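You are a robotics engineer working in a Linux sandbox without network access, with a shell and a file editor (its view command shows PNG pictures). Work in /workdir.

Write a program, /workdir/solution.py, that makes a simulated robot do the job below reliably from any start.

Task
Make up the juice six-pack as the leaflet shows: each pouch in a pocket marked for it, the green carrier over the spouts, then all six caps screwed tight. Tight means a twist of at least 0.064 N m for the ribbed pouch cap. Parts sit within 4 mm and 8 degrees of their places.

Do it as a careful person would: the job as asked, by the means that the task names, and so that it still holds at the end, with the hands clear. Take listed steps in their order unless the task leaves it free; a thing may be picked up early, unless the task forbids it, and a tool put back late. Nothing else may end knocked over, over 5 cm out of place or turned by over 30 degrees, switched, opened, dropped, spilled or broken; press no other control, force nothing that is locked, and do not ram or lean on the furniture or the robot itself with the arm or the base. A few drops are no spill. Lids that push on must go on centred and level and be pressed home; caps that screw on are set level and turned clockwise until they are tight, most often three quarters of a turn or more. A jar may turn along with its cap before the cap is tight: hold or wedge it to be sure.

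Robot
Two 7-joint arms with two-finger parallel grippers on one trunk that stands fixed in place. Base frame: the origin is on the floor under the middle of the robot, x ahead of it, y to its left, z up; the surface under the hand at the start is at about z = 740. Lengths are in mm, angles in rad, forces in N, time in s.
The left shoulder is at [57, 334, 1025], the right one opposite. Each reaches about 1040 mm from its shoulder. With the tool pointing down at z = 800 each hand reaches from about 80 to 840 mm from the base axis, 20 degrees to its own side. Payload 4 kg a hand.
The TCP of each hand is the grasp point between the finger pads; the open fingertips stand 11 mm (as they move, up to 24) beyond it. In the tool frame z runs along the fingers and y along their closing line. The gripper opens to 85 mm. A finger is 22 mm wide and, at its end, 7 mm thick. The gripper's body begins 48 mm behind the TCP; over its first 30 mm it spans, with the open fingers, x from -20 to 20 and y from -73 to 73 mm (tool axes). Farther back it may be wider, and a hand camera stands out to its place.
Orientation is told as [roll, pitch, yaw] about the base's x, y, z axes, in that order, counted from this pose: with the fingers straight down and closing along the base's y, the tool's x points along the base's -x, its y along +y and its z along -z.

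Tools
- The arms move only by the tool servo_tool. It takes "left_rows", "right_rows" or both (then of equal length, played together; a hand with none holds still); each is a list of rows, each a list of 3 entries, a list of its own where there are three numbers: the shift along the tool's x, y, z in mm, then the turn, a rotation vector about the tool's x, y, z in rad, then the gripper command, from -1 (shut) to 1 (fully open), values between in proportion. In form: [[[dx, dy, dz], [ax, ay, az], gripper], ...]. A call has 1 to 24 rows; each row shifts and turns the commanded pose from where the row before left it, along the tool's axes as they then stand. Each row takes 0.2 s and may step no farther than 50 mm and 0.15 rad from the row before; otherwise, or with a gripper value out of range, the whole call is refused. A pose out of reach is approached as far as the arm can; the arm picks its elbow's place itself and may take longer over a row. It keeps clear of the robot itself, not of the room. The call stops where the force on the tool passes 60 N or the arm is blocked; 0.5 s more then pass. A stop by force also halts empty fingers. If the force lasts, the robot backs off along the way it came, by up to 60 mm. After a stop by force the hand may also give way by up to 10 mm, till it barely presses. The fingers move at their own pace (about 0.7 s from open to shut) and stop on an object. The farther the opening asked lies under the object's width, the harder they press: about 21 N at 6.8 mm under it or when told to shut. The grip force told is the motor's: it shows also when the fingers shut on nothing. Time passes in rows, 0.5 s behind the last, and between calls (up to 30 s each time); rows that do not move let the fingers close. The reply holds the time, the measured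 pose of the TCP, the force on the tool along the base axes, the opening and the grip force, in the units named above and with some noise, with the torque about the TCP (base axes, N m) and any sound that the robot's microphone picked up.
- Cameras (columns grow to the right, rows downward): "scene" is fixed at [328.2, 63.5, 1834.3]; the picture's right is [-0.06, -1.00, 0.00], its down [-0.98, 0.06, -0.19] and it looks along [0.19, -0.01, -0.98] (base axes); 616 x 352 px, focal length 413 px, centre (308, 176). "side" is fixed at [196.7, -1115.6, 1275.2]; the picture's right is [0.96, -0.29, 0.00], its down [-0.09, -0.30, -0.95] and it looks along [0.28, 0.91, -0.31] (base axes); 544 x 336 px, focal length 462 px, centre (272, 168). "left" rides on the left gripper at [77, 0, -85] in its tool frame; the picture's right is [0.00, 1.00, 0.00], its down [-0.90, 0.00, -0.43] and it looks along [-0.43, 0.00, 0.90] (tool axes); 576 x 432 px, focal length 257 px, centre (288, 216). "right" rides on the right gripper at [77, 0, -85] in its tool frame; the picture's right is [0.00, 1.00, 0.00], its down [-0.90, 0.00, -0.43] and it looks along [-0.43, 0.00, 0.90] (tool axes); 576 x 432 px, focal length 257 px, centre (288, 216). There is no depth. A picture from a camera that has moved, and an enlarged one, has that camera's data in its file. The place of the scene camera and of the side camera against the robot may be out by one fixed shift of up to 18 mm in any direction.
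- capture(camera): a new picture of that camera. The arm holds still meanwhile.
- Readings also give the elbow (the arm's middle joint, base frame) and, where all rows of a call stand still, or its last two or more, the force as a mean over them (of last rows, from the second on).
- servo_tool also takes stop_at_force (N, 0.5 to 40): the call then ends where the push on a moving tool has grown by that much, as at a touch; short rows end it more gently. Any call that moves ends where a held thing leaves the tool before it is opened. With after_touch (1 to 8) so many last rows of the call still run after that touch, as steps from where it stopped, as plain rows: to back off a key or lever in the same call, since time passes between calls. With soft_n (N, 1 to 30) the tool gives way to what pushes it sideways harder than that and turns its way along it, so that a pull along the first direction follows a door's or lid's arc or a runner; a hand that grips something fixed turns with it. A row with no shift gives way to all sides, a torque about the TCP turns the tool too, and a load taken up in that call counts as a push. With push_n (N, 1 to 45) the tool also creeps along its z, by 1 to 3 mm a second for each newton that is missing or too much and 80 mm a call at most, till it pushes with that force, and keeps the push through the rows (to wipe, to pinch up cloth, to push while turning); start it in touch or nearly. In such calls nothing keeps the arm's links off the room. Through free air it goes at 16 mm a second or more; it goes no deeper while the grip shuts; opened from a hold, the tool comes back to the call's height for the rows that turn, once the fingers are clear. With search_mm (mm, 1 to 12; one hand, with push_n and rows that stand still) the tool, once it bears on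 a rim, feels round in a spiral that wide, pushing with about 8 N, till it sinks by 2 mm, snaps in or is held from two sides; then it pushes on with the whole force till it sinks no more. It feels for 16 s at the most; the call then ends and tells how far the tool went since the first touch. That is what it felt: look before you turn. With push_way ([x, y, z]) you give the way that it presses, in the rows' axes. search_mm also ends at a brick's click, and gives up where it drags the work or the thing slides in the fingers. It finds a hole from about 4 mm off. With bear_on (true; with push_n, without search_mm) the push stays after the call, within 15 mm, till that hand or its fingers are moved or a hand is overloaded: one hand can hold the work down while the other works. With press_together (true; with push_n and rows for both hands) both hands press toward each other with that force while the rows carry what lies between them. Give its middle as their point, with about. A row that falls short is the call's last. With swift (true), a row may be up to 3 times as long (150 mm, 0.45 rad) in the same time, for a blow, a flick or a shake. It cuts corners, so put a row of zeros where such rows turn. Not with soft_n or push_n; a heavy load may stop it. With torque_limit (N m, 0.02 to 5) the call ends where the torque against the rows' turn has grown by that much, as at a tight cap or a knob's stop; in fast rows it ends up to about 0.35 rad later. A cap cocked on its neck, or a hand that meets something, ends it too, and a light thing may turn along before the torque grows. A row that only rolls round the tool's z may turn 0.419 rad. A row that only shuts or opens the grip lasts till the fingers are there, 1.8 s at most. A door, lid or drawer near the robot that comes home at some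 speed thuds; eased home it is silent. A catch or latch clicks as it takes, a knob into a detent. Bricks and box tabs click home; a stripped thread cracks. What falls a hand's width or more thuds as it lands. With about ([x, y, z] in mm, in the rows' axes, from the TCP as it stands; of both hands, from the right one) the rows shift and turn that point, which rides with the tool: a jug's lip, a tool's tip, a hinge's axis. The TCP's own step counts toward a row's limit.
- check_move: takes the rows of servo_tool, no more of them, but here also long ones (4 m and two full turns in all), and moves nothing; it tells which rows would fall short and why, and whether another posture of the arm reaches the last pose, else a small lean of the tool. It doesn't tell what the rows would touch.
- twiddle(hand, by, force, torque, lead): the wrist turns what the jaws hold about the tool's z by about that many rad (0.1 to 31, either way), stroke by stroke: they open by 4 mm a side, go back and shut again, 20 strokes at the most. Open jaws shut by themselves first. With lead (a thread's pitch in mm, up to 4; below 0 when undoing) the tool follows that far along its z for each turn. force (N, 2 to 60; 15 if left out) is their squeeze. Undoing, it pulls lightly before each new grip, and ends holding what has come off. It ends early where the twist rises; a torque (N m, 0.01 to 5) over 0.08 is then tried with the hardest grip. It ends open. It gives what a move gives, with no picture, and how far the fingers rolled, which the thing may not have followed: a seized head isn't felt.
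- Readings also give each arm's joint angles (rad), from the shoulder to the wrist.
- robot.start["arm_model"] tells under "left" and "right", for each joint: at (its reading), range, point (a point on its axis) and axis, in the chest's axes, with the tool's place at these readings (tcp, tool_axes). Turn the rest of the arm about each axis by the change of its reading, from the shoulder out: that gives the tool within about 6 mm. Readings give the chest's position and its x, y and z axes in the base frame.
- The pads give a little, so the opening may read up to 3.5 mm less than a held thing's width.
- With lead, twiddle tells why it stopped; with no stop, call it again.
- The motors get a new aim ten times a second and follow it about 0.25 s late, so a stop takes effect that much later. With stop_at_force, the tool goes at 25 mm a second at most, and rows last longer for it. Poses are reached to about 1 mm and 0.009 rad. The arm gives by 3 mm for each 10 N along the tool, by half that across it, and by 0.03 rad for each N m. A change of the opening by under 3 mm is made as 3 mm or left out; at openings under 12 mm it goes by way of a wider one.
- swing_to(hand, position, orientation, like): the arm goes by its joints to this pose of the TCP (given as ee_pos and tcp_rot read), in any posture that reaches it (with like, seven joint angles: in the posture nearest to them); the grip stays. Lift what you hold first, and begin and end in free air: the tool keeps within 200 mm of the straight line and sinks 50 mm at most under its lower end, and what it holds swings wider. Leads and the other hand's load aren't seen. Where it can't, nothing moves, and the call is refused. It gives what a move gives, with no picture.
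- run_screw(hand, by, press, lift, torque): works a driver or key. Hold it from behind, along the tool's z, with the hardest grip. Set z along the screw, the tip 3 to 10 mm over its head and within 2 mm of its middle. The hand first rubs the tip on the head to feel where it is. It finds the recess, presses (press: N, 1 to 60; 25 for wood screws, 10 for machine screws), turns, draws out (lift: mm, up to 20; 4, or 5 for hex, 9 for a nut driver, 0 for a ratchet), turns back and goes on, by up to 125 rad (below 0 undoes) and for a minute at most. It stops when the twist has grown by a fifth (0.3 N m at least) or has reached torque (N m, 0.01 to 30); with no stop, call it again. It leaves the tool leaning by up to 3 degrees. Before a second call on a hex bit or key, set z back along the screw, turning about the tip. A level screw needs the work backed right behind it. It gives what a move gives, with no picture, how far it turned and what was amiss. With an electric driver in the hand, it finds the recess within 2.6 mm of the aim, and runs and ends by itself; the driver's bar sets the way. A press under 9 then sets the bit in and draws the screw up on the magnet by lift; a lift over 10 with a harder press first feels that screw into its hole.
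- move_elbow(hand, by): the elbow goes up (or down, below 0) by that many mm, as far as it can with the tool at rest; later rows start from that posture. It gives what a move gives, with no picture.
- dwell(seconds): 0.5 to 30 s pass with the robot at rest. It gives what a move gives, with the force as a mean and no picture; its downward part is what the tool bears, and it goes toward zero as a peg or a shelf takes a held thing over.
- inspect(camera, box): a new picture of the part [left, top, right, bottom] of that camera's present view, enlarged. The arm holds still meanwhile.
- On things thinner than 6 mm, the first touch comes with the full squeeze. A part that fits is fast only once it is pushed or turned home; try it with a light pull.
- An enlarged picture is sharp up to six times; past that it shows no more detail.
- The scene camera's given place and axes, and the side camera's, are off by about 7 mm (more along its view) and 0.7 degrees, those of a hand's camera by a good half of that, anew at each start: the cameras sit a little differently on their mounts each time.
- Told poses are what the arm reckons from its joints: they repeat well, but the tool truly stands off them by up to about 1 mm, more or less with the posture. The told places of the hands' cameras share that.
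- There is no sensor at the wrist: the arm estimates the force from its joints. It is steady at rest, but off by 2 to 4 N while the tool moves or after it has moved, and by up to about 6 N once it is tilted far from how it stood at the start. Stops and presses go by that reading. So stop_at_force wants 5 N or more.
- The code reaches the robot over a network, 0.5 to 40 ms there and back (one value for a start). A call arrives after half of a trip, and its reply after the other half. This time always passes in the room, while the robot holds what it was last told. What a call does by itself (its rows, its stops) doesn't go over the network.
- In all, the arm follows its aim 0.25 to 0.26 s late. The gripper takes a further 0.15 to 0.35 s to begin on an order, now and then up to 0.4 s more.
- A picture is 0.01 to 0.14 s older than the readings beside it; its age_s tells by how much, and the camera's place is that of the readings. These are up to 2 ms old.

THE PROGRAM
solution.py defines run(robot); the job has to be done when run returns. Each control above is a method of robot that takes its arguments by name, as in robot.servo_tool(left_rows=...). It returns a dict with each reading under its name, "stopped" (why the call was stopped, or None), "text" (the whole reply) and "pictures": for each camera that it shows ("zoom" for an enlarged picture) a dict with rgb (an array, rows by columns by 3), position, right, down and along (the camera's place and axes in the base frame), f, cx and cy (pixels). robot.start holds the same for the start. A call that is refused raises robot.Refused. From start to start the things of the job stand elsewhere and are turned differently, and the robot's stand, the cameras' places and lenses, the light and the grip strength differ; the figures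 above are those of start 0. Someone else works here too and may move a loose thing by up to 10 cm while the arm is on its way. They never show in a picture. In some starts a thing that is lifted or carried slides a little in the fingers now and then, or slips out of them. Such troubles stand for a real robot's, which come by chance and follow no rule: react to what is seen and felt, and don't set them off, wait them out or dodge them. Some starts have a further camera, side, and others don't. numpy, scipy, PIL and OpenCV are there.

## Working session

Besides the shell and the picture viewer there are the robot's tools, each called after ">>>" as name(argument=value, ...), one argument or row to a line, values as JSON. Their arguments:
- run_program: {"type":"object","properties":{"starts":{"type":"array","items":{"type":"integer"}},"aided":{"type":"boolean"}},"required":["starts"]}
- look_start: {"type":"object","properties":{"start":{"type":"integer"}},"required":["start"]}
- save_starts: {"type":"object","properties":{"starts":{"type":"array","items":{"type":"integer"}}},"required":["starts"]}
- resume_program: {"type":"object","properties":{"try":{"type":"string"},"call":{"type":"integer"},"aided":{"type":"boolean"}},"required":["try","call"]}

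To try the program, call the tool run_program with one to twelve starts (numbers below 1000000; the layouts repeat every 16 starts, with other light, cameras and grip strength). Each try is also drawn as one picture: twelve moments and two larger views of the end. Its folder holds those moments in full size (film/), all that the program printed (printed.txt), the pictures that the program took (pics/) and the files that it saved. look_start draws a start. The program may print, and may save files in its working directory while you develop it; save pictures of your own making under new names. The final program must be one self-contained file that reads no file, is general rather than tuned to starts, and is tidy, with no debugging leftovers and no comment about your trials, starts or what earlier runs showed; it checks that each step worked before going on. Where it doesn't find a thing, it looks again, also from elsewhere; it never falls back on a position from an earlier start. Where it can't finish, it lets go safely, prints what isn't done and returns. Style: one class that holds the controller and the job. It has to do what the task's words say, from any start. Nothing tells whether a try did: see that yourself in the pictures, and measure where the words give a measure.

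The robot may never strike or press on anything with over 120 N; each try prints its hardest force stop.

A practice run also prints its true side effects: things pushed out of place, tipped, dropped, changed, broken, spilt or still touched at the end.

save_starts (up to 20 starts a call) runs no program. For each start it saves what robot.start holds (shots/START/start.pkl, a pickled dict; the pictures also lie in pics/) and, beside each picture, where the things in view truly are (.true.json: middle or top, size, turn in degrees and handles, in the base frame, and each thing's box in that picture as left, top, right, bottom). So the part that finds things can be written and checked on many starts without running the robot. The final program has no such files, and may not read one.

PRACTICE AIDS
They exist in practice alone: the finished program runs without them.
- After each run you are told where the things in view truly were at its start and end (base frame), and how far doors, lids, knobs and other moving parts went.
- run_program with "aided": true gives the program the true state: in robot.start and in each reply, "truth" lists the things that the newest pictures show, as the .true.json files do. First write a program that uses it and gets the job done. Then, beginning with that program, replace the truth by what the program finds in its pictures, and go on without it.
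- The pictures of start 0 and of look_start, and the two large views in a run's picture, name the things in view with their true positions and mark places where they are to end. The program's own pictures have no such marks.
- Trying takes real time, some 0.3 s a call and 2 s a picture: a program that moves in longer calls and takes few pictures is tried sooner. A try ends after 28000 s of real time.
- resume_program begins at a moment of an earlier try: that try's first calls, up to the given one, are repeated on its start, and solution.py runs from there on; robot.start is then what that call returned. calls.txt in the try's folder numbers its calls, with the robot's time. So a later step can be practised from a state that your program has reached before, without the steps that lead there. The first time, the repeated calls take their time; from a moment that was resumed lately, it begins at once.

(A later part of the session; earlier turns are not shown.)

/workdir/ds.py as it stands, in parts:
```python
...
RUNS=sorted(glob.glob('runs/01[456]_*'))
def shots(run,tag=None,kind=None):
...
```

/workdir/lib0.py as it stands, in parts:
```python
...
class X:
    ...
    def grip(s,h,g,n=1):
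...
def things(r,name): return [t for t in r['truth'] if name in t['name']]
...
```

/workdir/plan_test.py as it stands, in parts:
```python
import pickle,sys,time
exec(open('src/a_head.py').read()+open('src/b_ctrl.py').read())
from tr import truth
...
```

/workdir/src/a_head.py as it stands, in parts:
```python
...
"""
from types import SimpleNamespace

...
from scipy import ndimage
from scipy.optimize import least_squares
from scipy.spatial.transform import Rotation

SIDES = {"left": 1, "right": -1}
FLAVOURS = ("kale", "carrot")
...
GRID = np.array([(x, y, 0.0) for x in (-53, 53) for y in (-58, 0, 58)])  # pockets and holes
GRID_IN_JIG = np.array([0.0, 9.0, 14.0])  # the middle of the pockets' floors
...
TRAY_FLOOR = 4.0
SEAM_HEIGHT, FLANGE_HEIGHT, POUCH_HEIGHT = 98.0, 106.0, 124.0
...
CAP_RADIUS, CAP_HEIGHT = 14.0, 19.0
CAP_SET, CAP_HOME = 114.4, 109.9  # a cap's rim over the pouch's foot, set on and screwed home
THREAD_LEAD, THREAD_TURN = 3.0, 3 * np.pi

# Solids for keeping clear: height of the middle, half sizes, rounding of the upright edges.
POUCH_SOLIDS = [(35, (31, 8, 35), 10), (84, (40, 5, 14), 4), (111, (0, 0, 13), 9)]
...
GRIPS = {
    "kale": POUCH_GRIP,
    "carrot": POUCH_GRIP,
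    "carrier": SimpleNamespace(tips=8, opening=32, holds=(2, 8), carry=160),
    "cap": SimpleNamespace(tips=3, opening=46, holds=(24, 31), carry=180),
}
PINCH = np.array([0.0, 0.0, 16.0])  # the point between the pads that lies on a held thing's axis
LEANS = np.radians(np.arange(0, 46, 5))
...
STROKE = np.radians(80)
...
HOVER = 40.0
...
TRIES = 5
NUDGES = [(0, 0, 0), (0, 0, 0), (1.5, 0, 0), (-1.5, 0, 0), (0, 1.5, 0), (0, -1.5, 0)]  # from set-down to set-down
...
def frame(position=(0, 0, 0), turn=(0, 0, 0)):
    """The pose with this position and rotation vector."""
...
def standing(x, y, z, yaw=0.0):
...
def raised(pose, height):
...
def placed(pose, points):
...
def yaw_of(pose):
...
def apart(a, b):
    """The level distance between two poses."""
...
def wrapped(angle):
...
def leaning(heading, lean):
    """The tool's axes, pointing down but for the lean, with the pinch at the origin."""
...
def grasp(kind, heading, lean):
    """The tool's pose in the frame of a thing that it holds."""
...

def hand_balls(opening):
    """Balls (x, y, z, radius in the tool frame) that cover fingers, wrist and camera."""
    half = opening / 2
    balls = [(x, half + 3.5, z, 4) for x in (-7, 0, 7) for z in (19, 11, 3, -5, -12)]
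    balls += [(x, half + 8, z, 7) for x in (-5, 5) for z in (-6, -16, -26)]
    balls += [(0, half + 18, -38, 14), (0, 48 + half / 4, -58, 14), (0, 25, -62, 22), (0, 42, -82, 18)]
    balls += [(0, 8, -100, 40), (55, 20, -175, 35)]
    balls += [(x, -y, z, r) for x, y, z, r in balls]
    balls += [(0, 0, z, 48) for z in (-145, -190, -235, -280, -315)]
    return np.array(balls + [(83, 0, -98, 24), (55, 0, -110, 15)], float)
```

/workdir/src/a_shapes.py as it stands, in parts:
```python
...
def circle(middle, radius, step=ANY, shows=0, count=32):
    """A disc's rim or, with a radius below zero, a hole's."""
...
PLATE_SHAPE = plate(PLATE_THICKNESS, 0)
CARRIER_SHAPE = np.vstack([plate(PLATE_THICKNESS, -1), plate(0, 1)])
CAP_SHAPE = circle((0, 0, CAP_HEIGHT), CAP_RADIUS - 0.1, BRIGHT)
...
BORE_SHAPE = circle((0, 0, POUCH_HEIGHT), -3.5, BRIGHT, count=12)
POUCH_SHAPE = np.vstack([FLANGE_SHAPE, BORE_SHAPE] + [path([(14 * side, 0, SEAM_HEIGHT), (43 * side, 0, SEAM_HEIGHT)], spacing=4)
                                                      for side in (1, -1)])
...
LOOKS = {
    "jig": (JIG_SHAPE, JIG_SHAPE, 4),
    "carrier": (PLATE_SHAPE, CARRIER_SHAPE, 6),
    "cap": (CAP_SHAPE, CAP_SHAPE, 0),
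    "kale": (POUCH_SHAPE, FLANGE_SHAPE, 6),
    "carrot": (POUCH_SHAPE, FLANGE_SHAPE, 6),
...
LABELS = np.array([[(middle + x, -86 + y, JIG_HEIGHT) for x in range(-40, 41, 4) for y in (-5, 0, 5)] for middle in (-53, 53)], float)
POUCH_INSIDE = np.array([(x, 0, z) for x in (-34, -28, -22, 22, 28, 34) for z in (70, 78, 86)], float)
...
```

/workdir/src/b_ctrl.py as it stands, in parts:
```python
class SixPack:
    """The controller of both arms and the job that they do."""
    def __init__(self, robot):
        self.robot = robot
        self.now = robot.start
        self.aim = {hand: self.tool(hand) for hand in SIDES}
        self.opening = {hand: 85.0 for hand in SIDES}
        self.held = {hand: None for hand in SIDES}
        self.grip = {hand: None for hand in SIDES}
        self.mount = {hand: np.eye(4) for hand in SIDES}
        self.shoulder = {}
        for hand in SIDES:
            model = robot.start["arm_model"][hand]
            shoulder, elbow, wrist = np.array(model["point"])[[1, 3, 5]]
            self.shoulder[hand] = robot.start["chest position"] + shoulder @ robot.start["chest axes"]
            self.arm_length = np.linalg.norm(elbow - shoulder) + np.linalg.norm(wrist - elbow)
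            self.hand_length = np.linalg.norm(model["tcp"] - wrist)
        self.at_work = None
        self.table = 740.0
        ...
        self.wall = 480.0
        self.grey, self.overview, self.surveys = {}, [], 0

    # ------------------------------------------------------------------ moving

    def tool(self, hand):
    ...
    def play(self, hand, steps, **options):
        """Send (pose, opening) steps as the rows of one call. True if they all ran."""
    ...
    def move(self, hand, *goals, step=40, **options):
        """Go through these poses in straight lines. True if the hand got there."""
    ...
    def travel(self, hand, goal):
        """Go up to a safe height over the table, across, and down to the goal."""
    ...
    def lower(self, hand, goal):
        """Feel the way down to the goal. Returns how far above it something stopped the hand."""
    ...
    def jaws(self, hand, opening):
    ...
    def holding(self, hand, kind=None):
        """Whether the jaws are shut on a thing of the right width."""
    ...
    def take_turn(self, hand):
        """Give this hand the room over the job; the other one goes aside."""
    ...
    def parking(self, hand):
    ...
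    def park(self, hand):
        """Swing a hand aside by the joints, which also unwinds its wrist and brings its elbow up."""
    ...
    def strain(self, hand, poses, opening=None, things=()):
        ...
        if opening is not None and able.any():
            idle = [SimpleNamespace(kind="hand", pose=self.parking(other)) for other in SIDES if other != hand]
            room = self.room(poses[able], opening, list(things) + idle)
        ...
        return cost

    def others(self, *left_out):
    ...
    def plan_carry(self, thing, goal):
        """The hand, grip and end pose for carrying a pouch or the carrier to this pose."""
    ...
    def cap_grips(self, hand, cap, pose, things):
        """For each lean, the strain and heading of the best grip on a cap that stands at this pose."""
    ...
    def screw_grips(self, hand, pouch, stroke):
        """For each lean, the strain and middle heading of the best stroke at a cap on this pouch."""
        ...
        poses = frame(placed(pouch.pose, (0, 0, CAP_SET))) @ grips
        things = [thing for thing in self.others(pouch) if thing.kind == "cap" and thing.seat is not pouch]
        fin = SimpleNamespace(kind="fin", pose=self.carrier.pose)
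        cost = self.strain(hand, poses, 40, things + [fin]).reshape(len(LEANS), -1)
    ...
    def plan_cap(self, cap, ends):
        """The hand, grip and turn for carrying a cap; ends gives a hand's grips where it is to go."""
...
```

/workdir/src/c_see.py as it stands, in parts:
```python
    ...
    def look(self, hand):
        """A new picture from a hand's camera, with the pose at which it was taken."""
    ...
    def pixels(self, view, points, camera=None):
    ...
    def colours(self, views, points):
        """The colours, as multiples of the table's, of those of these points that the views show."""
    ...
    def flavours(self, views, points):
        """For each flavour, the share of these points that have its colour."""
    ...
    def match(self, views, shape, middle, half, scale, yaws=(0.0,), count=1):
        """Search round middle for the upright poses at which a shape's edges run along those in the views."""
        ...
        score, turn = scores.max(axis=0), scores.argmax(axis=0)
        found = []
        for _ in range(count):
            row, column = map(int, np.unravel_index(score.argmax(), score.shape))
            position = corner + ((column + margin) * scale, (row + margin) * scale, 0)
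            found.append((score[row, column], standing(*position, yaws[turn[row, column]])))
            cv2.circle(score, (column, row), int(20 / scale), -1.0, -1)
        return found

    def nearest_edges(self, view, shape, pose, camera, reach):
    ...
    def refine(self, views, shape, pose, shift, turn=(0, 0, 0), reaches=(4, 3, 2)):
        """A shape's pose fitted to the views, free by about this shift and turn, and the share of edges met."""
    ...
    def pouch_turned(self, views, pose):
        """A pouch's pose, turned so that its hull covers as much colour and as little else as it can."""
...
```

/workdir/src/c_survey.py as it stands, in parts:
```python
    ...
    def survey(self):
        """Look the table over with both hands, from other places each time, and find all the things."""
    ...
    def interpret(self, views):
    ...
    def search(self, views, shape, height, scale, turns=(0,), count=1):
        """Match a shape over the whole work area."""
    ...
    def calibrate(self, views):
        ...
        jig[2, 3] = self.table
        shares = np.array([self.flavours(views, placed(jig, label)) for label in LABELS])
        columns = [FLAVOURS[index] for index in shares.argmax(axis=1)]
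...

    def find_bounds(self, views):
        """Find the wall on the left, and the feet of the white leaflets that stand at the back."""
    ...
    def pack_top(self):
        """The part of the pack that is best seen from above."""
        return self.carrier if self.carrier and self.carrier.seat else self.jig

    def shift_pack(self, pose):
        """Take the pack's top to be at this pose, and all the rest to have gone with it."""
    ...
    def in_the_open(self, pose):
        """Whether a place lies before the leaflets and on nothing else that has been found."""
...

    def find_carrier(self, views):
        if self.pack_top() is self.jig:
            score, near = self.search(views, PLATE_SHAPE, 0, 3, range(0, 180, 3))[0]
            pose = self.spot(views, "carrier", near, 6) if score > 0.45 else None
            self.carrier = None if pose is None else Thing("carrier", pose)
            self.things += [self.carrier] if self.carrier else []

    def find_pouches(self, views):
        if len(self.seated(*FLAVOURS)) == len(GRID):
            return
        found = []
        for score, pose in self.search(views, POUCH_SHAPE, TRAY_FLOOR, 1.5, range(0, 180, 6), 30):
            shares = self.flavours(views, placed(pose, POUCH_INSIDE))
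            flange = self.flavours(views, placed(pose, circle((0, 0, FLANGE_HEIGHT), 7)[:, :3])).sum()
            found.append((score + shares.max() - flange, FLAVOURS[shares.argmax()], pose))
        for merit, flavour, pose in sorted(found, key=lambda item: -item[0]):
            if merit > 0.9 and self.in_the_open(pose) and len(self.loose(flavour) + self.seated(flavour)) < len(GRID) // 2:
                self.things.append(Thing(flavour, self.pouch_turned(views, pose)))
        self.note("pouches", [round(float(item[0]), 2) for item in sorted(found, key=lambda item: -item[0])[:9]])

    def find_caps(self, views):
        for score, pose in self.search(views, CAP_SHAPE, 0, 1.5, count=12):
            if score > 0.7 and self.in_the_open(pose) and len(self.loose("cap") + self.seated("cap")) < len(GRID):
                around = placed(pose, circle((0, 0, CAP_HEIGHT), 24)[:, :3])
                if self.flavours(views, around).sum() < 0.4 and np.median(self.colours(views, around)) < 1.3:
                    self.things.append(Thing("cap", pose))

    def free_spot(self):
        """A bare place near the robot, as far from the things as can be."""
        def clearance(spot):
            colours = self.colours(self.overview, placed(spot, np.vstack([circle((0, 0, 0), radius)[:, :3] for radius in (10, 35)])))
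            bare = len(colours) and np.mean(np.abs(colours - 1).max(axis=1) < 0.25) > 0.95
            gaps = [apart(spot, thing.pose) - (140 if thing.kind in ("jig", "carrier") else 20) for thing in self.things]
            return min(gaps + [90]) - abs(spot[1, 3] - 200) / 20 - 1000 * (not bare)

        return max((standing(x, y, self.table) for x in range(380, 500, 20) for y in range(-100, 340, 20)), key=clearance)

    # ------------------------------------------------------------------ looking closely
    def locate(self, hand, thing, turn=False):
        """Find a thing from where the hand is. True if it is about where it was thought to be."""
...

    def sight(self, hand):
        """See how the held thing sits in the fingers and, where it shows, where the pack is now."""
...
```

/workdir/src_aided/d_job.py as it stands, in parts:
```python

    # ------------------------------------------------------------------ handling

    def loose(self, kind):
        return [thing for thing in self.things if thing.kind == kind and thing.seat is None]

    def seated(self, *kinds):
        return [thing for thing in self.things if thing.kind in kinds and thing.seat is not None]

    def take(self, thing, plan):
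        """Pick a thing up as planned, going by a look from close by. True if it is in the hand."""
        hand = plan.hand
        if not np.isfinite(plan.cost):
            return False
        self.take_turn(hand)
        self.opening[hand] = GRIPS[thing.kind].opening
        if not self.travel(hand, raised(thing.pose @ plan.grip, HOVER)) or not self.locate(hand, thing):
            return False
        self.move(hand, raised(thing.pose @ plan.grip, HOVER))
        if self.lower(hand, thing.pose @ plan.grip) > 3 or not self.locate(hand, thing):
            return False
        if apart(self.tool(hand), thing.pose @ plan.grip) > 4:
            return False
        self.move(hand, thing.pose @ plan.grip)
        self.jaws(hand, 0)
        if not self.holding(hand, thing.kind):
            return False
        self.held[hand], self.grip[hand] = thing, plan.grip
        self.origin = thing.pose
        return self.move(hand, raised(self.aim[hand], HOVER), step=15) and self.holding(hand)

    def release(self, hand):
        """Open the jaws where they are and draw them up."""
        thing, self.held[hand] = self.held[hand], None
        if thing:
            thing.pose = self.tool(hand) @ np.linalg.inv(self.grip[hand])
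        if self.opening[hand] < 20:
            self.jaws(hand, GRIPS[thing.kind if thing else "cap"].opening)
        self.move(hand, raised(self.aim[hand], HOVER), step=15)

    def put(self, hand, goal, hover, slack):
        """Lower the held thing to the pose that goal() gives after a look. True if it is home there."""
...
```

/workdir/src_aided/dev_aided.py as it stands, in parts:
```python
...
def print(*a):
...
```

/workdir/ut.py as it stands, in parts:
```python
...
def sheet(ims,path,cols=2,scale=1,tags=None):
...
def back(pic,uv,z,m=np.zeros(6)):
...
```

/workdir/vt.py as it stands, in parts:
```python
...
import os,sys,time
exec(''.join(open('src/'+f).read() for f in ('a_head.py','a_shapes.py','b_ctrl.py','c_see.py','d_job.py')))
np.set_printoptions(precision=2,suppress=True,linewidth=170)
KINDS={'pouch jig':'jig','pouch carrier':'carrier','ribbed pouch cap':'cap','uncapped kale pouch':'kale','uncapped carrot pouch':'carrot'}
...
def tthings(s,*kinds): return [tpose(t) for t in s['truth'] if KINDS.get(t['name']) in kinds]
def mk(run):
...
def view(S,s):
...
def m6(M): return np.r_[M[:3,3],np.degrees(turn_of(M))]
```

```bash
cd /workdir && python3 - <<'E'
s=open('src/a_head.py').read()
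s=s.replace('''def hand_balls(''','''def found(kind, pose, seat=None):
    """A thing that has been seen. Its seat is the pocket that it is in or over, once it is on the pack."""
    return SimpleNamespace(kind=kind, pose=pose, seat=seat)


def hand_balls(''')
open('src/a_head.py','w').write(s)

s=open('src/b_ctrl.py').read()
s=s.replace('SimpleNamespace(kind="hand", pose=self.parking(other))','found("hand", self.parking(other))')
s=s.replace('SimpleNamespace(kind="fin", pose=self.carrier.pose)','found("fin", self.carrier.pose)')
s=s.replace('thing.kind == "cap" and thing.seat is not pouch]','thing.kind == "cap" and thing.seat != pouch.seat]')
s=s.replace("self.grey, self.overview, self.surveys = {}, [], 0\n","self.grey, self.overview, self.surveys = {}, [], 0\n        self.origin = None\n        self.turned, self.tight = [0.0] * len(GRID), [False] * len(GRID)\n")
open('src/b_ctrl.py','w').write(s)

s=open('src/c_see.py').read()
s=s.replace("        found = []\n","        matches = []\n").replace("found.append((score[row","matches.append((score[row").replace("        return found\n","        return matches\n")
open('src/c_see.py','w').write(s)

s=open('src/c_survey.py').read()
s=s.replace("Thing(","found(")
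s=s.replace("self.carrier and self.carrier.seat else","self.seated(\"carrier\") else")
a=s.index("    def find_pouches"); b=s.index("    def free_spot")
s=s[:a]+'''    def find_pouches(self, views):
        for seat in range(len(GRID)):
            shares = self.flavours(views, placed(self.pocket(seat), POUCH_INSIDE))
            if not self.at_seat(seat, *FLAVOURS) and shares.max() > 0.6:
                pose = self.spot(views, FLAVOURS[shares.argmax()], self.pocket(seat), 8)
                self.things += [] if pose is None else [found(FLAVOURS[shares.argmax()], pose, seat)]
        if len(self.seated(*FLAVOURS)) == len(GRID):
            return
        choices = []
        for score, pose in self.search(views, POUCH_SHAPE, TRAY_FLOOR, 1.5, range(0, 180, 6), 30):
            shares = self.flavours(views, placed(pose, POUCH_INSIDE))
            flange = self.flavours(views, placed(pose, circle((0, 0, FLANGE_HEIGHT), 7)[:, :3])).sum()
            choices.append((score + shares.max() - flange, FLAVOURS[shares.argmax()], pose))
        for merit, flavour, pose in sorted(choices, key=lambda choice: -choice[0]):
            if merit > 0.9 and self.in_the_open(pose) and len(self.loose(flavour) + self.seated(flavour)) < len(GRID) // 2:
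                self.things.append(found(flavour, self.pouch_turned(views, pose)))
        self.note("pouches", [round(float(item[0]), 2) for item in sorted(choices, key=lambda item: -item[0])[:9]])

    def find_caps(self, views):
        for pouch in self.seated(*FLAVOURS) if self.seated("carrier") else []:
            score, pose = self.match(views, CAP_SHAPE, placed(pouch.pose, (0, 0, CAP_SET)), (5, 5), 1)[0]
            if score > 0.6 and not self.at_seat(pouch.seat, "cap"):
                self.things.append(found("cap", pose, pouch.seat))
        for score, pose in self.search(views, CAP_SHAPE, 0, 1.5, count=12):
            if score > 0.7 and self.in_the_open(pose) and len(self.loose("cap") + self.seated("cap")) < len(GRID):
                around = placed(pose, circle((0, 0, CAP_HEIGHT), 24)[:, :3])
                if self.flavours(views, around).sum() < 0.4 and np.median(self.colours(views, around)) < 1.3:
                    self.things.append(found("cap", pose))

'''+s[b:]
s=s.replace('''    def find_carrier(self, views):
        if self.pack_top() is self.jig:
            score, near = self.search(views, PLATE_SHAPE, 0, 3, range(0, 180, 3))[0]
            pose = self.spot(views, "carrier", near, 6) if score > 0.45 else None
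            self.carrier = None if pose is None else found("carrier", pose)
            self.things += [self.carrier] if self.carrier else []
''','''    def find_carrier(self, views):
        if self.seated("carrier"):
            return
        score, near = self.search(views, PLATE_SHAPE, 0, 3, range(0, 180, 3))[0]
        pose, seat = self.spot(views, "carrier", near, 6) if score > 0.45 else None, None
        if pose is None and len(self.seated(*FLAVOURS)) == len(GRID):
            pose, seat = self.spot(views, "carrier", self.carrier_seat(), 6), 0
        self.carrier = None if pose is None else found("carrier", pose, seat)
        self.things += [self.carrier] if self.carrier else []
''')
a=s.index("    def sight(")
s=s[:a]+'''    def sight(self, hand, over_pack):
        """See how the held thing sits in the fingers and where the pack is now. False if that is gone."""
        thing, views = self.held[hand], [self.look(hand)]
        if thing.kind not in FLAVOURS:
            tool = self.tool(hand)
            pose = tool @ np.linalg.inv(self.grip[hand])
            if thing.kind == "cap":
                pose = frame(pose[:3, 3], (0, 0, self.heading(hand, tool)))
                seen, share = self.refine(views, CAP_SHAPE, pose, (1.5, 0.5, 2), reaches=(10, 6, 3, 2))
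            else:
                seen, share = self.refine(views, CARRIER_SHAPE, pose, (2, 3, 3), (0.05, 0.03, 0.03), (12, 8, 4, 2))
            self.note("inhand", thing, share, pose, seen)
            if share > 0.4:
                self.grip[hand] = self.grip[hand] @ np.linalg.inv(tool) @ pose @ np.linalg.inv(seen) @ tool
        if not over_pack:
            return True
        pose = self.spot(views, self.pack_top().kind, self.pack_top().pose, 10)
        if pose is not None:
            self.shift_pack(pose)
        return pose is not None

    def inspect(self, hand, heading=None, lean=0.4):
        """Look at the pack from two sides and measure each thing on it. True if they are all there."""
        if heading is None:
            heading = np.angle((self.jig.pose[:3, 3] - self.shoulder[hand]) @ (1, 1j, 0))
        above = frame(placed(self.jig.pose, GRID_IN_JIG + (0, 0, POUCH_HEIGHT))) @ leaning(heading, min(lean, 0.5))
        views = []
        for side in (-40, 40):
            self.travel(hand, above @ frame((-42, side, -96)))
            views.append(self.look(hand))
        top, count = self.pack_top(), len(self.things)
        pose = self.spot(views, top.kind, top.pose)
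        if pose is None:
            return False
        self.shift_pack(pose)
        if top is self.carrier:
            top.seen = self.refine(views, CARRIER_SHAPE, pose, (1, 1, 2), (0.02, 0.02, 0.01))[0]
            self.note("inspect", top, 1, top.seen)
        for seat in range(len(GRID)):
            pouch, cap = self.at_seat(seat, *FLAVOURS), self.at_seat(seat, "cap")
            if pouch and top is self.carrier and not cap:
                pose, share = self.refine(views, BORE_SHAPE, pouch.pose, (2, 2, 0), reaches=(5, 3, 2))
                self.note("inspect", pouch, share, pose)
                pouch.pose = pose if share > 0.4 else pouch.pose
            elif pouch:
                thing = cap or pouch
                pose, share = self.refine(views, LOOKS[thing.kind][1], thing.pose, (2, 2, 3), reaches=(8, 5, 3, 2))
                self.note("inspect", thing, share, pose)
                if share > 0.4:
                    thing.pose = pose
                else:
                    self.things = self.others(thing)
        return len(self.things) == count
'''
open('src/c_survey.py','w').write(s)

open('src/d_job.py','w').write('''
    # ------------------------------------------------------------------ handling

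    def loose(self, kind):
        return [thing for thing in self.things if thing.kind == kind and thing.seat is None]

    def seated(self, *kinds):
        return [thing for thing in self.things if thing.kind in kinds and thing.seat is not None]

    def at_seat(self, seat, *kinds):
        return next((thing for thing in self.seated(*kinds) if thing.seat == seat), None)

    def take(self, thing, plan):
        """Pick a thing up as planned, going by looks from close by. True if it is in the hand."""
        hand = plan.hand
        if not np.isfinite(plan.cost):
            return False
        self.take_turn(hand)
        self.opening[hand] = GRIPS[thing.kind].opening
        if not self.travel(hand, raised(thing.pose @ plan.grip, HOVER)) or not self.locate(hand, thing, turn=True):
            return False
        self.move(hand, raised(thing.pose @ plan.grip, HOVER))
        if self.lower(hand, thing.pose @ plan.grip) > 3 or not self.locate(hand, thing):
            return False
        if apart(self.tool(hand), thing.pose @ plan.grip) > 4:
            return False
        self.move(hand, thing.pose @ plan.grip)
        self.jaws(hand, 0)
        if not self.holding(hand, thing.kind):
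            return False
        self.held[hand], self.grip[hand], self.origin = thing, plan.grip, thing.pose
        thing.seat = None
        return self.move(hand, raised(self.aim[hand], HOVER), step=15) and self.holding(hand)

    def release(self, hand):
        """Open the jaws where they are and draw them up."""
        thing, self.held[hand] = self.held[hand], None
        if thing:
            thing.pose = self.tool(hand) @ np.linalg.inv(self.grip[hand])
        if self.opening[hand] < 20:
            self.jaws(hand, GRIPS[thing.kind if thing else "cap"].opening)
        self.move(hand, raised(self.aim[hand], HOVER), step=15)

    def put(self, hand, goal, slack, over_pack):
        """Lower the held thing to the pose that goal() gives after a look. True if it is home there."""
        for nudge in NUDGES:
            self.travel(hand, raised(goal() @ self.grip[hand], HOVER + 5))
            if not self.holding(hand) or not self.sight(hand, over_pack):
                return False
            end = frame(nudge) @ goal() @ self.grip[hand]
            self.move(hand, raised(end, HOVER))
            short = self.lower(hand, raised(end, -2))
            if not self.holding(hand):
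                return False
            if short < slack:
                self.release(hand)
                return True
            self.move(hand, raised(end, HOVER + 5), step=15)
        return False

    def let_go(self):
        """Set what a hand still holds back where it was taken, and open."""
        for hand in SIDES:
            if self.held[hand] and self.holding(hand):
                self.travel(hand, raised(self.origin @ self.grip[hand], HOVER))
                self.lower(hand, raised(self.origin @ self.grip[hand], -5))
            if self.held[hand] or self.opening[hand] == 0:
                self.release(hand)

    # ------------------------------------------------------------------ the job

    def pocket(self, seat):
        return self.jig.pose @ frame(GRID[seat] + GRID_IN_JIG)

    def barred_caps(self):
        """The caps that the finished pack would bar the way to."""
        pack = [found("carrier", raised(self.jig.pose @ frame(GRID_IN_JIG), FLANGE_HEIGHT))]
        pack += [found("kale", self.pocket(seat)) for seat in range(len(GRID))]
        return [cap for cap in self.loose("cap")
                if min(self.cap_grips(hand, cap, cap.pose, self.others(cap) + pack)[0][:7].min() for hand in SIDES) > 4]

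    def bring_out(self, cap):
        """Move a cap to a free place on the table."""
        spot = self.free_spot()
        plan = self.plan_cap(cap, lambda hand: self.cap_grips(hand, cap, spot, self.others(cap)))
        if not (self.take(cap, plan) and self.put(plan.hand, lambda: spot @ plan.turn, 8, over_pack=False)):
            return False
        cap.pose = spot
        return self.locate(plan.hand, cap)

    def filled(self, seat):
        """Whether a pouch of the flavour that it is marked for stands home in this pocket."""
        pouch = self.at_seat(seat, self.columns[seat // 3])
        if pouch is None or self.seated("carrier"):
            return pouch is not None
        return apart(pouch.pose, self.pocket(seat)) < 3.7 and abs(pouch.pose[2, 3] - self.pocket(seat)[2, 3]) < 3.7

    def fill(self, seat):
        """Stand a pouch of the right flavour in a pocket, or set the one that is there right."""
        flavour = self.columns[seat // 3]
        pouch = self.at_seat(seat, flavour) or max(self.loose(flavour), key=lambda thing: thing.pose[0, 3], default=None)
        if pouch is None:
            return False
        plan = self.plan_carry(pouch, self.pocket(seat))
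        if not (self.take(pouch, plan) and self.put(plan.hand, lambda: self.pocket(seat) @ plan.turn, 10, over_pack=True)):
            return False
        pouch.pose = self.pocket(seat) @ plan.turn
        if not self.locate(plan.hand, pouch):
            return False
        pouch.seat = seat
        return self.filled(seat)

    def carrier_seat(self):
        """The carrier's pose on the pouches' flanges, with its holes round the spouts as they stand."""
        spouts = np.array([self.at_seat(seat, *FLAVOURS).pose[:3, 3] for seat in range(len(GRID))])
        middle = spouts.mean(axis=0)
        yaw = np.angle(((spouts - middle) @ (1, 1j, 0) * (GRID @ (1, -1j, 0))).sum())
        return standing(*middle[:2], self.pocket(0)[2, 3] + FLANGE_HEIGHT, yaw)

    def fit_carrier(self):
        """Lay the carrier over the six spouts."""
        if self.carrier is None:
            return False
        plan = self.plan_carry(self.carrier, self.carrier_seat())
        end = self.carrier_seat() @ plan.turn @ plan.grip
        if not self.inspect(plan.hand, self.heading(plan.hand, end), np.arccos(-end[2, 2])):
            return False
        if not all(self.filled(seat) for seat in range(len(GRID))):
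            return False
        for pouch in self.seated(*FLAVOURS):
            pouch.pose[2, 3] = self.pocket(0)[2, 3]
        if not (self.take(self.carrier, plan) and self.put(plan.hand, lambda: self.carrier_seat() @ plan.turn, 8, over_pack=False)):
            return False
        self.carrier.seat, self.carrier.pose = 0, self.carrier_seat()
        if not self.inspect(plan.hand):
            self.carrier.seat = None
        return self.carrier.seat is not None

    def set_cap(self, pouch):
        """Set a cap level on this pouch's spout."""
        def goal():
            return frame(placed(pouch.pose, (0, 0, CAP_SET)))

        ends = {hand: self.screw_grips(hand, pouch, 0) for hand in SIDES}
        plans = [(self.plan_cap(cap, ends.get), cap) for cap in self.loose("cap")]
        if not plans:
            return False
        plan, cap = min(plans, key=lambda choice: choice[0].cost)
        if not (self.take(cap, plan) and self.put(plan.hand, lambda: goal() @ plan.turn, 6, over_pack=True)):
            return False
        cap.pose, self.turned[pouch.seat], self.tight[pouch.seat] = goal(), 0.0, False
        if self.locate(plan.hand, cap):
            cap.seat = pouch.seat
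        return cap.seat is not None

    def screw(self, pouch):
        """Turn the cap on this pouch clockwise, stroke by stroke, until it is tight."""
        seat, cap = pouch.seat, self.at_seat(pouch.seat, "cap")
        choices = {hand: self.screw_grips(hand, pouch, STROKE) for hand in SIDES}
        hand = min(SIDES, key=lambda hand: choices[hand][0].min() + (hand != self.at_work))
        best = choices[hand][0].argmin()
        lean, first = LEANS[best], choices[hand][1][best] + STROKE / 2

        def at(angle, turned):
            height = pouch.pose[2, 3] + CAP_SET - THREAD_LEAD * turned / (2 * np.pi)
            return frame((*cap.pose[:2, 3], height)) @ grasp("cap", first - angle, lean)

        self.take_turn(hand)
        self.opening[hand] = 40
        near = apart(frame(placed(self.aim[hand], PINCH)), cap.pose) < 10
        (self.move if near else self.travel)(hand, raised(at(0, self.turned[seat]), HOVER))
        if not self.locate(hand, cap) or self.lower(hand, at(0, self.turned[seat])) > 3:
            self.things = self.others(cap)
            return False
        sweep = THREAD_TURN / np.ceil(THREAD_TURN / STROKE)
        angles = np.linspace(0, sweep, 11)
        while self.turned[seat] < THREAD_TURN - sweep / 2:
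            self.jaws(hand, 0)
            if not self.holding(hand, "cap"):
                return False
            steps = [(at(angle, self.turned[seat] + angle), 0) for angle in angles[1:]]
            steps += [(steps[-1][0], 0), (steps[-1][0], 40)]
            self.turned[seat] += sweep
            if not self.play(hand, steps + [(at(angle, self.turned[seat]), 40) for angle in angles[-2::-1]]):
                return False
        cost, headings = self.screw_grips(hand, pouch, STROKE / 4)
        best = np.argmin(cost + 10 * LEANS)
        lean, first = LEANS[best], headings[best] + STROKE / 8
        firm = self.tighten(hand, at(0, THREAD_TURN), lean)
        self.release(hand)
        cap.pose[2, 3] = pouch.pose[2, 3] + CAP_HOME
        self.tight[seat] = self.inspect(hand) and firm and cap.pose[2, 3] - pouch.pose[2, 3] < (CAP_SET + CAP_HOME) / 2
        return self.tight[seat]

    def tighten(self, hand, pose, lean):
        """Give the cap short turns till it stops the wrist at once, or twice running. True if it does."""
        stops = 0
        for _ in range(15):
            self.move(hand, pose)
            self.now = self.robot.twiddle(hand=hand, by=0.3, lead=THREAD_LEAD, torque=TIGHT + 0.23 * lean)
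            self.aim[hand], self.opening[hand] = self.tool(hand), 40
            self.note("tw", lean)
            stops = stops + 1 if "twist" in (self.now["stopped"] or "") else 0
            if stops == 2 or (stops and abs(self.now["fingers rolled"]) < 0.08):
                return True
        return False

    def next_step(self):
        """The first of the leaflet's steps that is not done: what is amiss, its method and its arguments."""
        if self.jig is None:
            return "the jig was not found", lambda: False
        for cap in [] if self.seated(*FLAVOURS) else self.barred_caps():
            return "a cap is out of reach", self.bring_out, cap
        seats = sorted(range(len(GRID)), key=lambda seat: -self.pocket(seat)[0, 3])
        for flavour in FLAVOURS:
            for seat in seats:
                if self.columns[seat // 3] == flavour and not self.filled(seat):
                    return f"pocket {seat + 1} lacks its {flavour} pouch", self.fill, seat
        if not self.seated("carrier"):
            return "the carrier is not over the spouts", self.fit_carrier
        for seat in seats:
            if not self.at_seat(seat, "cap"):
                return f"the pouch in pocket {seat + 1} has no cap", self.set_cap, self.at_seat(seat, *FLAVOURS)
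            if not self.tight[seat]:
                return f"the cap over pocket {seat + 1} is not tight", self.screw, self.at_seat(seat, *FLAVOURS)
        return None

    def work(self):
        """Do step after step; where one fails, look the table over anew. Returns what could not be done."""
        for hand in SIDES:
            self.park(hand)
        self.survey()
        tries = Counter()
        while step := self.next_step():
            amiss, method, *arguments = step
            tries[amiss] += 1
            if tries[amiss] > TRIES:
                return amiss
            self.note("step", amiss)
            if not method(*arguments):
                self.let_go()
                self.survey()
        return None

    def run(self):
        try:
            amiss = self.work()
        except self.robot.Refused as refusal:
            amiss = f"the robot refused a move ({refusal})"
        print(f"Not done: {amiss}; the steps after that were left." if amiss else "The six-pack is made up.")
        self.let_go()
        if self.at_work:
            self.park(self.at_work)
''')
s=open('src/a_head.py').read()
s=s.replace("from types import","from collections import Counter\nfrom types import").replace("from scipy.optimize import least_squares\n","")
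s=s.replace("THREAD_LEAD, THREAD_TURN = 3.0, 3 * np.pi\n","THREAD_LEAD, THREAD_TURN = 3.0, 3 * np.pi\nTIGHT = 0.1  # N m, with a margin over the 0.064 that is asked\n")
open('src/a_head.py','w').write(s)

s=open('vt.py').read()
s=s.replace("'c_see.py',","'c_see.py','c_survey.py',").replace("np.set_printoptions","SixPack.note=lambda self,*a:None\nnp.set_printoptions",1)
open('vt.py','w').write(s)
E
cat > q.py <<'E'
from vt import *
RR=[r for r in RUNS if not r.endswith('015_start13')]
SixPack.note=lambda self,*a:a[0]=='pouches' and print('    ',*a)
for run in RR:
    S=mk(run); ref=S.mount; S.mount={h:np.eye(4) for h in SIDES}; A=list(shots(run))[:4]; V=[view(S,s) for s in A]
    t=time.time(); S.overview=V; S.interpret(V); out=[]
    for th in S.things:
        P=min([p for s in A for p in tthings(s,th.kind)],key=lambda p:apart(p,th.pose))
        out.append(f'{th.kind[:3]}{apart(P,th.pose):.1f}'+(f',{np.degrees(wrapped(2*(yaw_of(P)-yaw_of(th.pose)))/2):.0f}' if th.kind!='cap' else ''))
    print(run[5:],len(S.things),S.table,S.wall,S.back[1].min(),S.columns,' '.join(out),round(time.time()-t,1),S.free_spot()[:2,3],len(S.barred_caps()))
    print('     ',[m6(S.mount[h])-m6(ref[h]) for h in SIDES])
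E
python3 q.py 2>&1 | sed 's/array//g'
```

```text
Traceback (most recent call last):
  File "/workdir/q.py", line 10, in <module>
    print(run[5:],len(S.things),S.table,S.wall,S.back[1].min(),S.columns,' '.join(out),round(time.time()-t,1),S.free_spot()[:2,3],len(S.barred_caps()))
                                                                                                                                      ~~~~~~~~~~~~~^^
  File "<string>", line 917, in barred_caps
AttributeError: 'NoneType' object has no attribute 'pose'
```

```bash
cd /workdir && sed -i "s/a\[0\]=='pouches' and/a[0] in('pouches','labels') and/" q.py && python3 q.py 2>&1 | head -5; python3 - <<'E'
from vt import *
run=RUNS[0]; S=mk(run); A=list(shots(run))[:4]; V=[view(S,s) for s in A]
j=tthings(A[1],'jig')[0]
ims=[]
for v in (V[1],V[3]):
    im=cv2.resize(v.raw,None,fx=4,fy=4,interpolation=cv2.INTER_CUBIC); p=S.pixels(v,placed(j,LABELS.reshape(-1,3)))*4+1.5
    for q in p: cv2.circle(im,tuple(q.astype(int).tolist()),1,(0,0,255),-1)
    x,y=p.mean(0).astype(int); ims.append(im[y-150:y+150,max(x-350,0):x+350])
sheet(ims,'v/a.png',2)
E
```

```text
     labels 0.8104468 [[0.58 0.  ]
 [0.   0.06]] ['kale', 'carrot']
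Traceback (most recent call last):
  File "/workdir/q.py", line 10, in <module>
    print(run[5:],len(S.things),S.table,S.wall,S.back[1].min(),S.columns,' '.join(out),round(time.time()-t,1),S.free_spot()[:2,3],len(S.barred_caps()))
```

View /workdir/v/a.png

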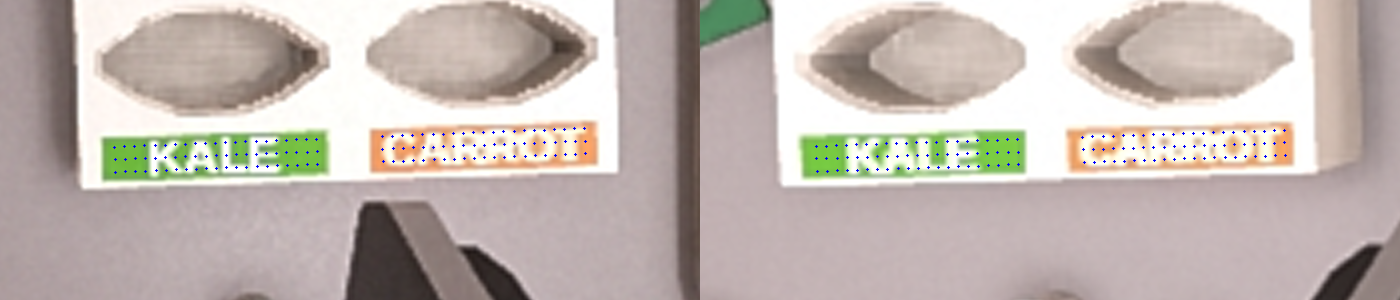

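```bash
cd /workdir && python3 - <<'E'
s=open('src/c_survey.py').read()
a=s.index("        shares = np.array([self.flavours(views, placed(jig, label))"); b=s.index("    def find_bounds")
s=s[:a]+'''        first, second = [np.mean(self.colours(views, placed(jig, label)) @ GREEN) for label in LABELS]
        self.note("labels", score, first, second)
        if abs(first - second) > 0.08:
            self.jig, self.columns = found("jig", jig), FLAVOURS if first > second else FLAVOURS[::-1]

'''+s[b:]
open('src/c_survey.py','w').write(s)
E
python3 q.py 2>&1 | sed 's/array//g'
```

```text
     labels 0.8104468 0.034923700870029446 -0.294378990029532
     pouches [1.63, 1.2, 1.18, 1.17, 0.78, 0.76, 0.71, 0.61, 0.6]
014_start1 11 740.0 598 896 ('kale', 'carrot') jig0.3,0 car1.4,-0 kal0.5,0 kal1.1,2 car1.6,-3 cap2.5 cap1.4 cap1.8 cap0.5 cap1.1 cap0.0 8.3 [380. 200.] 1
      [([-0.57, -0.27,  0.51, -0.05,  0.13, -0.3 ]), ([-0.29,  0.84, -0.8 ,  0.27,  0.15, -0.13])]
     labels 0.8477609 0.054491063126935566 -0.3543890751429967
     pouches [1.51, 1.44, 1.34, 1.33, 1.02, 0.9, 0.84, 0.72, 0.71]
015_start0 13 740.0 602 792 ('kale', 'carrot') jig1.8,0 car0.9,1 kal1.0,-2 car0.5,-2 kal1.8,1 car1.0,-1 car0.5,0 cap4.0 cap1.5 cap2.7 cap3.0 cap1.5 cap3.0 8.6 [380. 100.] 0
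      [([ 0.84, -0.38,  0.47, -0.34, -0.15,  0.18]), ([ 0.79, -0.25,  0.55, -0.14,  0.  , -0.35])]
     labels 0.8492467 0.05380477147224614 -0.46280116966792534
     pouches [1.68, 1.36, 1.16, 1.0, 0.78, 0.77, 0.6, 0.56, 0.54]
015_start2 12 740.0 498 800 ('kale', 'carrot') jig0.2,-0 car1.5,0 car0.5,-1 car0.5,1 car0.5,0 kal0.7,-1 cap0.7 cap1.1 cap0.0 cap0.5 cap1.1 cap0.5 8.3 [380. 240.] 1
      [([-0.05,  0.4 ,  0.68,  0.22,  0.06,  0.08]), ([ 0.32, -0.25,  0.46,  0.07,  0.02,  0.06])]
     labels 0.8266657 0.02724478963093872 -0.403117700030164
     pouches [1.46, 1.36, 1.15, 1.11, 0.99, 0.8, 0.65, 0.63, 0.53]
015_start6 13 740.0 502 800 ('kale', 'carrot') jig1.2,-0 car0.2,0 car1.6,-1 kal1.1,1 car1.1,-1 car1.0,0 kal0.5,-2 cap1.1 cap1.5 cap2.1 cap1.5 cap2.1 cap1.5 6.8 [380. 200.] 0
      [([ 0.61,  0.09,  1.02,  0.12, -0.18,  0.2 ]), ([-1.17, -0.55,  0.05, -0.19,  0.17, -0.15])]
     labels 0.84476763 0.04481116246294085 -0.5604480777756644
     pouches [1.63, 1.54, 1.5, 1.34, 1.18, 0.74, 0.63, 0.54, 0.51]
016_start10 13 740.0 550 800 ('kale', 'carrot') jig0.9,-0 car1.0,-0 car1.0,1 car1.1,1 kal1.0,1 car0.0,1 kal0.7,2 cap1.1 cap1.0 cap1.8 cap0.0 cap0.7 cap0.5 6.0 [380. 240.] 0
      [([ 0.61,  0.59,  0.24,  0.02, -0.04, -0.04]), ([ 0.15,  0.63,  1.1 ,  0.16, -0.05,  0.07])]
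     labels 0.80249244 0.060574864857905544 -0.4773009875241449
     pouches [1.64, 1.6, 1.31, 1.18, 1.13, 1.03, 0.96, 0.85, 0.58]
016_start11 14 740.0 554 796 ('kale', 'carrot') jig1.6,0 car1.4,-0 car2.5,0 kal1.6,0 car2.1,1 kal2.0,2 car3.0,0 kal1.1,-1 cap2.1 cap1.6 cap2.1 cap1.8 cap1.1 cap2.5 7.4 [380. 220.] 0
      [([-0.04, -0.71,  0.64, -0.26, -0.07, -0.01]), ([ 0.56, -0.75, -0.29, -0.31, -0.23,  0.11])]
     labels 0.78084105 0.04257442188747031 -0.29252180901925967
     pouches [1.45, 1.24, 1.17, 1.14, 1.04, 0.85, 0.8, 0.67, 0.66]
016_start12 12 740.0 598 800 ('kale', 'carrot') jig0.7,0 car0.3,-0 kal0.5,-1 car1.1,-1 kal1.1,1 car1.1,-2 cap0.5 cap1.0 cap1.1 cap1.1 cap1.0 cap0.5 6.7 [380. 200.] 1
      [([-0.87,  0.64,  0.78,  0.09,  0.09, -0.07]), ([-0.53,  0.82, -0.22,  0.19,  0.11, -0.02])]
     labels 0.8193796 0.044813210575768044 -0.4919999818007152
     pouches [1.66, 1.62, 1.52, 1.44, 1.05, 0.97, 0.88, 0.79, 0.78]
016_start13 13 740.0 502 852 ('kale', 'carrot') jig1.1,0 car1.2,0 car0.7,-1 car1.1,0 kal0.5,0 kal1.1,0 kal1.1,1 cap1.6 cap1.8 cap1.0 cap1.5 cap1.1 cap1.6 7.5 [380.  40.] 0
      [([-0.4 ,  0.06, -0.15,  0.17,  0.02,  0.06]), ([-0.1 , -0.3 , -0.66,  0.03,  0.12,  0.07])]
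     labels 0.8322018 0.0434959919743947 -0.35308699584359615
     pouches [1.69, 1.47, 1.31, 1.11, 0.88, 0.71, 0.67, 0.63, 0.61]
016_start14 12 740.0 602 764 ('kale', 'carrot') jig1.7,-0 car1.3,-0 kal1.1,0 car0.7,-2 kal1.6,2 car1.1,0 cap1.0 cap2.1 cap1.4 cap1.6 cap1.5 cap1.4 7.4 [380. 240.] 0
      [([ 1.1 , -0.18, -0.27, -0.05, -0.25, -0.05]), ([ 0.1 , -0.74, -0.15, -0.31, -0.02, -0.  ])]
     labels 0.85725784 0.07086506092323439 -0.5543541781604292
     pouches [1.66, 1.61, 1.51, 1.49, 1.24, 0.84, 0.83, 0.79, 0.58]
016_start15 13 740.0 598 792 ('kale', 'carrot') jig0.3,-0 car0.1,-1 kal0.7,1 kal0.5,-2 car0.7,-1 car0.5,0 car1.1,-2 cap0.5 cap0.0 cap1.1 cap1.1 cap1.6 cap0.7 7.3 [380. 160.] 1
      [([ 0.59, -0.83, -0.32, -0.13, -0.04, -0.08]), ([ 0.45,  0.25, -0.14,  0.12, -0.  , -0.02])]
     labels 0.82716507 0.061121622392953844 -0.4803294673660734
     pouches [1.64, 1.47, 1.46, 1.33, 1.05, 1.04, 0.92, 0.84, 0.84]
016_start3 13 740.0 602 800 ('kale', 'carrot') jig0.6,0 car0.8,0 kal0.5,0 car0.0,-2 kal1.1,2 car0.7,1 car1.1,-1 cap0.5 cap1.4 cap0.7 cap0.7 cap1.1 cap1.6 5.5 [380.   0.] 0
      [([ 0.92,  0.6 , -0.5 ,  0.04, -0.18, -0.02]), ([ 0.12,  0.04, -0.62, -0.15,  0.03,  0.13])]
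     labels 0.79141444 0.04290453895689943 -0.43970476786295587
     pouches [1.53, 1.34, 1.31, 1.16, 1.02, 0.92, 0.88, 0.81, 0.75]
016_start4 12 740.0 598 844 ('kale', 'carrot') jig0.6,1 car2.4,0 kal1.1,0 car1.1,-1 car0.7,0 kal2.5,2 cap3.9 cap0.7 cap1.8 cap1.4 cap1.1 cap4.0 5.9 [380. 280.] 0
      [([ 0.34, -0.59,  0.42,  0.15,  0.02,  0.61]), ([ 0.64,  0.09, -1.04, -0.24,  0.09,  0.19])]
     labels 0.8458262 0.0579272483920191 -0.6380078778664272
     pouches [1.69, 1.68, 1.68, 1.59, 1.02, 1.02, 0.95, 0.8, 0.75]
016_start5 13 740.0 550 852 ('kale', 'carrot') jig0.4,-0 car1.3,-0 car1.1,0 kal0.5,1 car0.5,0 kal1.1,0 car1.8,-1 cap0.0 cap0.7 cap0.7 cap0.5 cap1.1 cap0.0 6.6 [380. 320.] 0
      [([-1.15, -0.83,  0.19, -0.03,  0.05,  0.06]), ([-0.39, -0.38, -0.83, -0.03,  0.04, -0.08])]
     labels 0.85335374 0.04642535315619566 -0.6031023203380526
     pouches [1.65, 1.65, 1.63, 1.35, 1.18, 0.9, 0.66, 0.63, 0.55]
016_start7 13 740.0 550 796 ('kale', 'carrot') jig0.7,-0 car0.5,-0 car0.7,0 car0.5,0 kal0.7,1 car0.5,1 kal0.5,-1 cap0.0 cap0.5 cap1.1 cap0.5 cap1.1 cap0.7 7.4 [460. 240.] 1
      [([-0.1 ,  0.33,  0.42,  0.09,  0.03, -0.12]), ([ 0.39,  0.28, -0.1 , -0.08, -0.05,  0.03])]
     labels 0.85961294 0.05457231942997416 -0.4810240487257641
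     pouches [1.52, 1.36, 1.31, 1.28, 1.08, 0.91, 0.83, 0.68, 0.57]
016_start8 14 740.0 650 780 ('kale', 'carrot') jig2.8,0 car2.4,-0 kal3.4,1 car3.0,1 car2.5,-3 kal2.2,0 car3.2,-1 kal3.2,3 cap0.7 cap2.9 cap1.1 cap1.8 cap1.6 cap2.7 6.6 [380. 300.] 0
      [([-0.31, -0.21, -0.  ,  0.37, -0.  , -0.2 ]), ([ 0.13, -0.22, -1.1 ,  0.3 , -0.07,  0.09])]
     labels 0.8070315 0.053543572894410515 -0.37482314274046163
     pouches [1.16, 1.14, 1.0, 0.87, 0.65, 0.62, 0.51, 0.5, 0.41]
016_start9 11 740.0 498 788 ('kale', 'carrot') jig2.4,0 car2.2,0 car3.0,0 car3.6,1 kal3.2,0 cap2.7 cap3.6 cap3.8 cap3.6 cap3.2 cap4.0 10.0 [420. -20.] 0
      [([ 0.26, -0.57,  0.45, -0.37,  0.02,  0.14]), ([-1.27, -1.57,  0.29, -0.37,  0.14,  0.05])]
```

```bash
cd /workdir && cat > q.py <<'E'
from vt import *
RR=[r for r in RUNS if not r.endswith('015_start13')]
INS=np.array([(x,y,z) for x in (-30,-24,-18,18,24,30) for y in (-5,5) for z in (30,50,70)],float)
R=[]
for run in RR:
    S=mk(run); A=list(shots(run))[:4]; V=[view(S,s) for s in A]
    S.grey={h:np.median(np.vstack([v.rgb[v.clear>0] for v in V if v.hand==h]),0) for h in SIDES}; S.find_bounds(V)
    P=[p for s in A for p in tthings(s,*FLAVOURS)]
    for sc,q in S.search(V,POUCH_SHAPE,4,1.5,range(0,180,6),30):
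        if not S.in_the_open(q): continue
        d=min(apart(p,q) for p in P)
        def sat(pts):
            c=S.colours(V,placed(q,pts)); return np.clip((1-c[:,2]/c[:,:2].max(1))/.3,0,1).mean()
        R.append((d,sc,S.flavours(V,placed(q,INS)).max(),sat(INS),sat(circle((0,0,106),7)[:,:3]),q[0,3],q[1,3]))
R=np.array(R); t=R[:,0]<6; f=R[:,0]>35
print(t.sum()); print(np.percentile(R[t],[0,5,50,100],axis=0)); m=R[:,1]+R[:,3]-R[:,4]
print(np.sort(m[t])[:8]); o=np.argsort(-m[f])[:8]; print(np.c_[m[f],R[f]][o]); print(np.sort(m[~t&~f])[::-1][:5])
E
python3 q.py
```

```text
94
[[   0.      0.43    0.19    0.5     0.    456.5  -381.  ]
 [   0.      0.5     0.3     0.63    0.01  505.48 -365.1 ]
 [   1.      0.62    0.73    0.88    0.07  645.5  -250.5 ]
 [   3.16    0.77    1.      1.      0.2   782.    -52.5 ]]
[0.94 0.95 1.08 1.11 1.11 1.12 1.16 1.19]
[[   0.97   55.44    0.38    0.36    0.71    0.12  755.   -297.  ]
 [   0.95  317.76    0.35    0.4     0.63    0.04  855.5   145.5 ]
 [   0.92  376.52    0.35    0.56    0.66    0.1   860.    207.  ]
 [   0.89  338.85    0.38    0.5     0.57    0.06  860.    166.5 ]
 [   0.77  215.01    0.4     0.17    0.42    0.05  851.   -427.5 ]
 [   0.74  195.41    0.36    0.11    0.46    0.07  851.   -402.  ]
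 [   0.74  333.75    0.53    0.22    0.22    0.    731.    190.5 ]
 [   0.71  336.      0.47    0.25    0.36    0.13  558.5    96.  ]]
[0.62 0.59 0.56 0.53 0.53]
```

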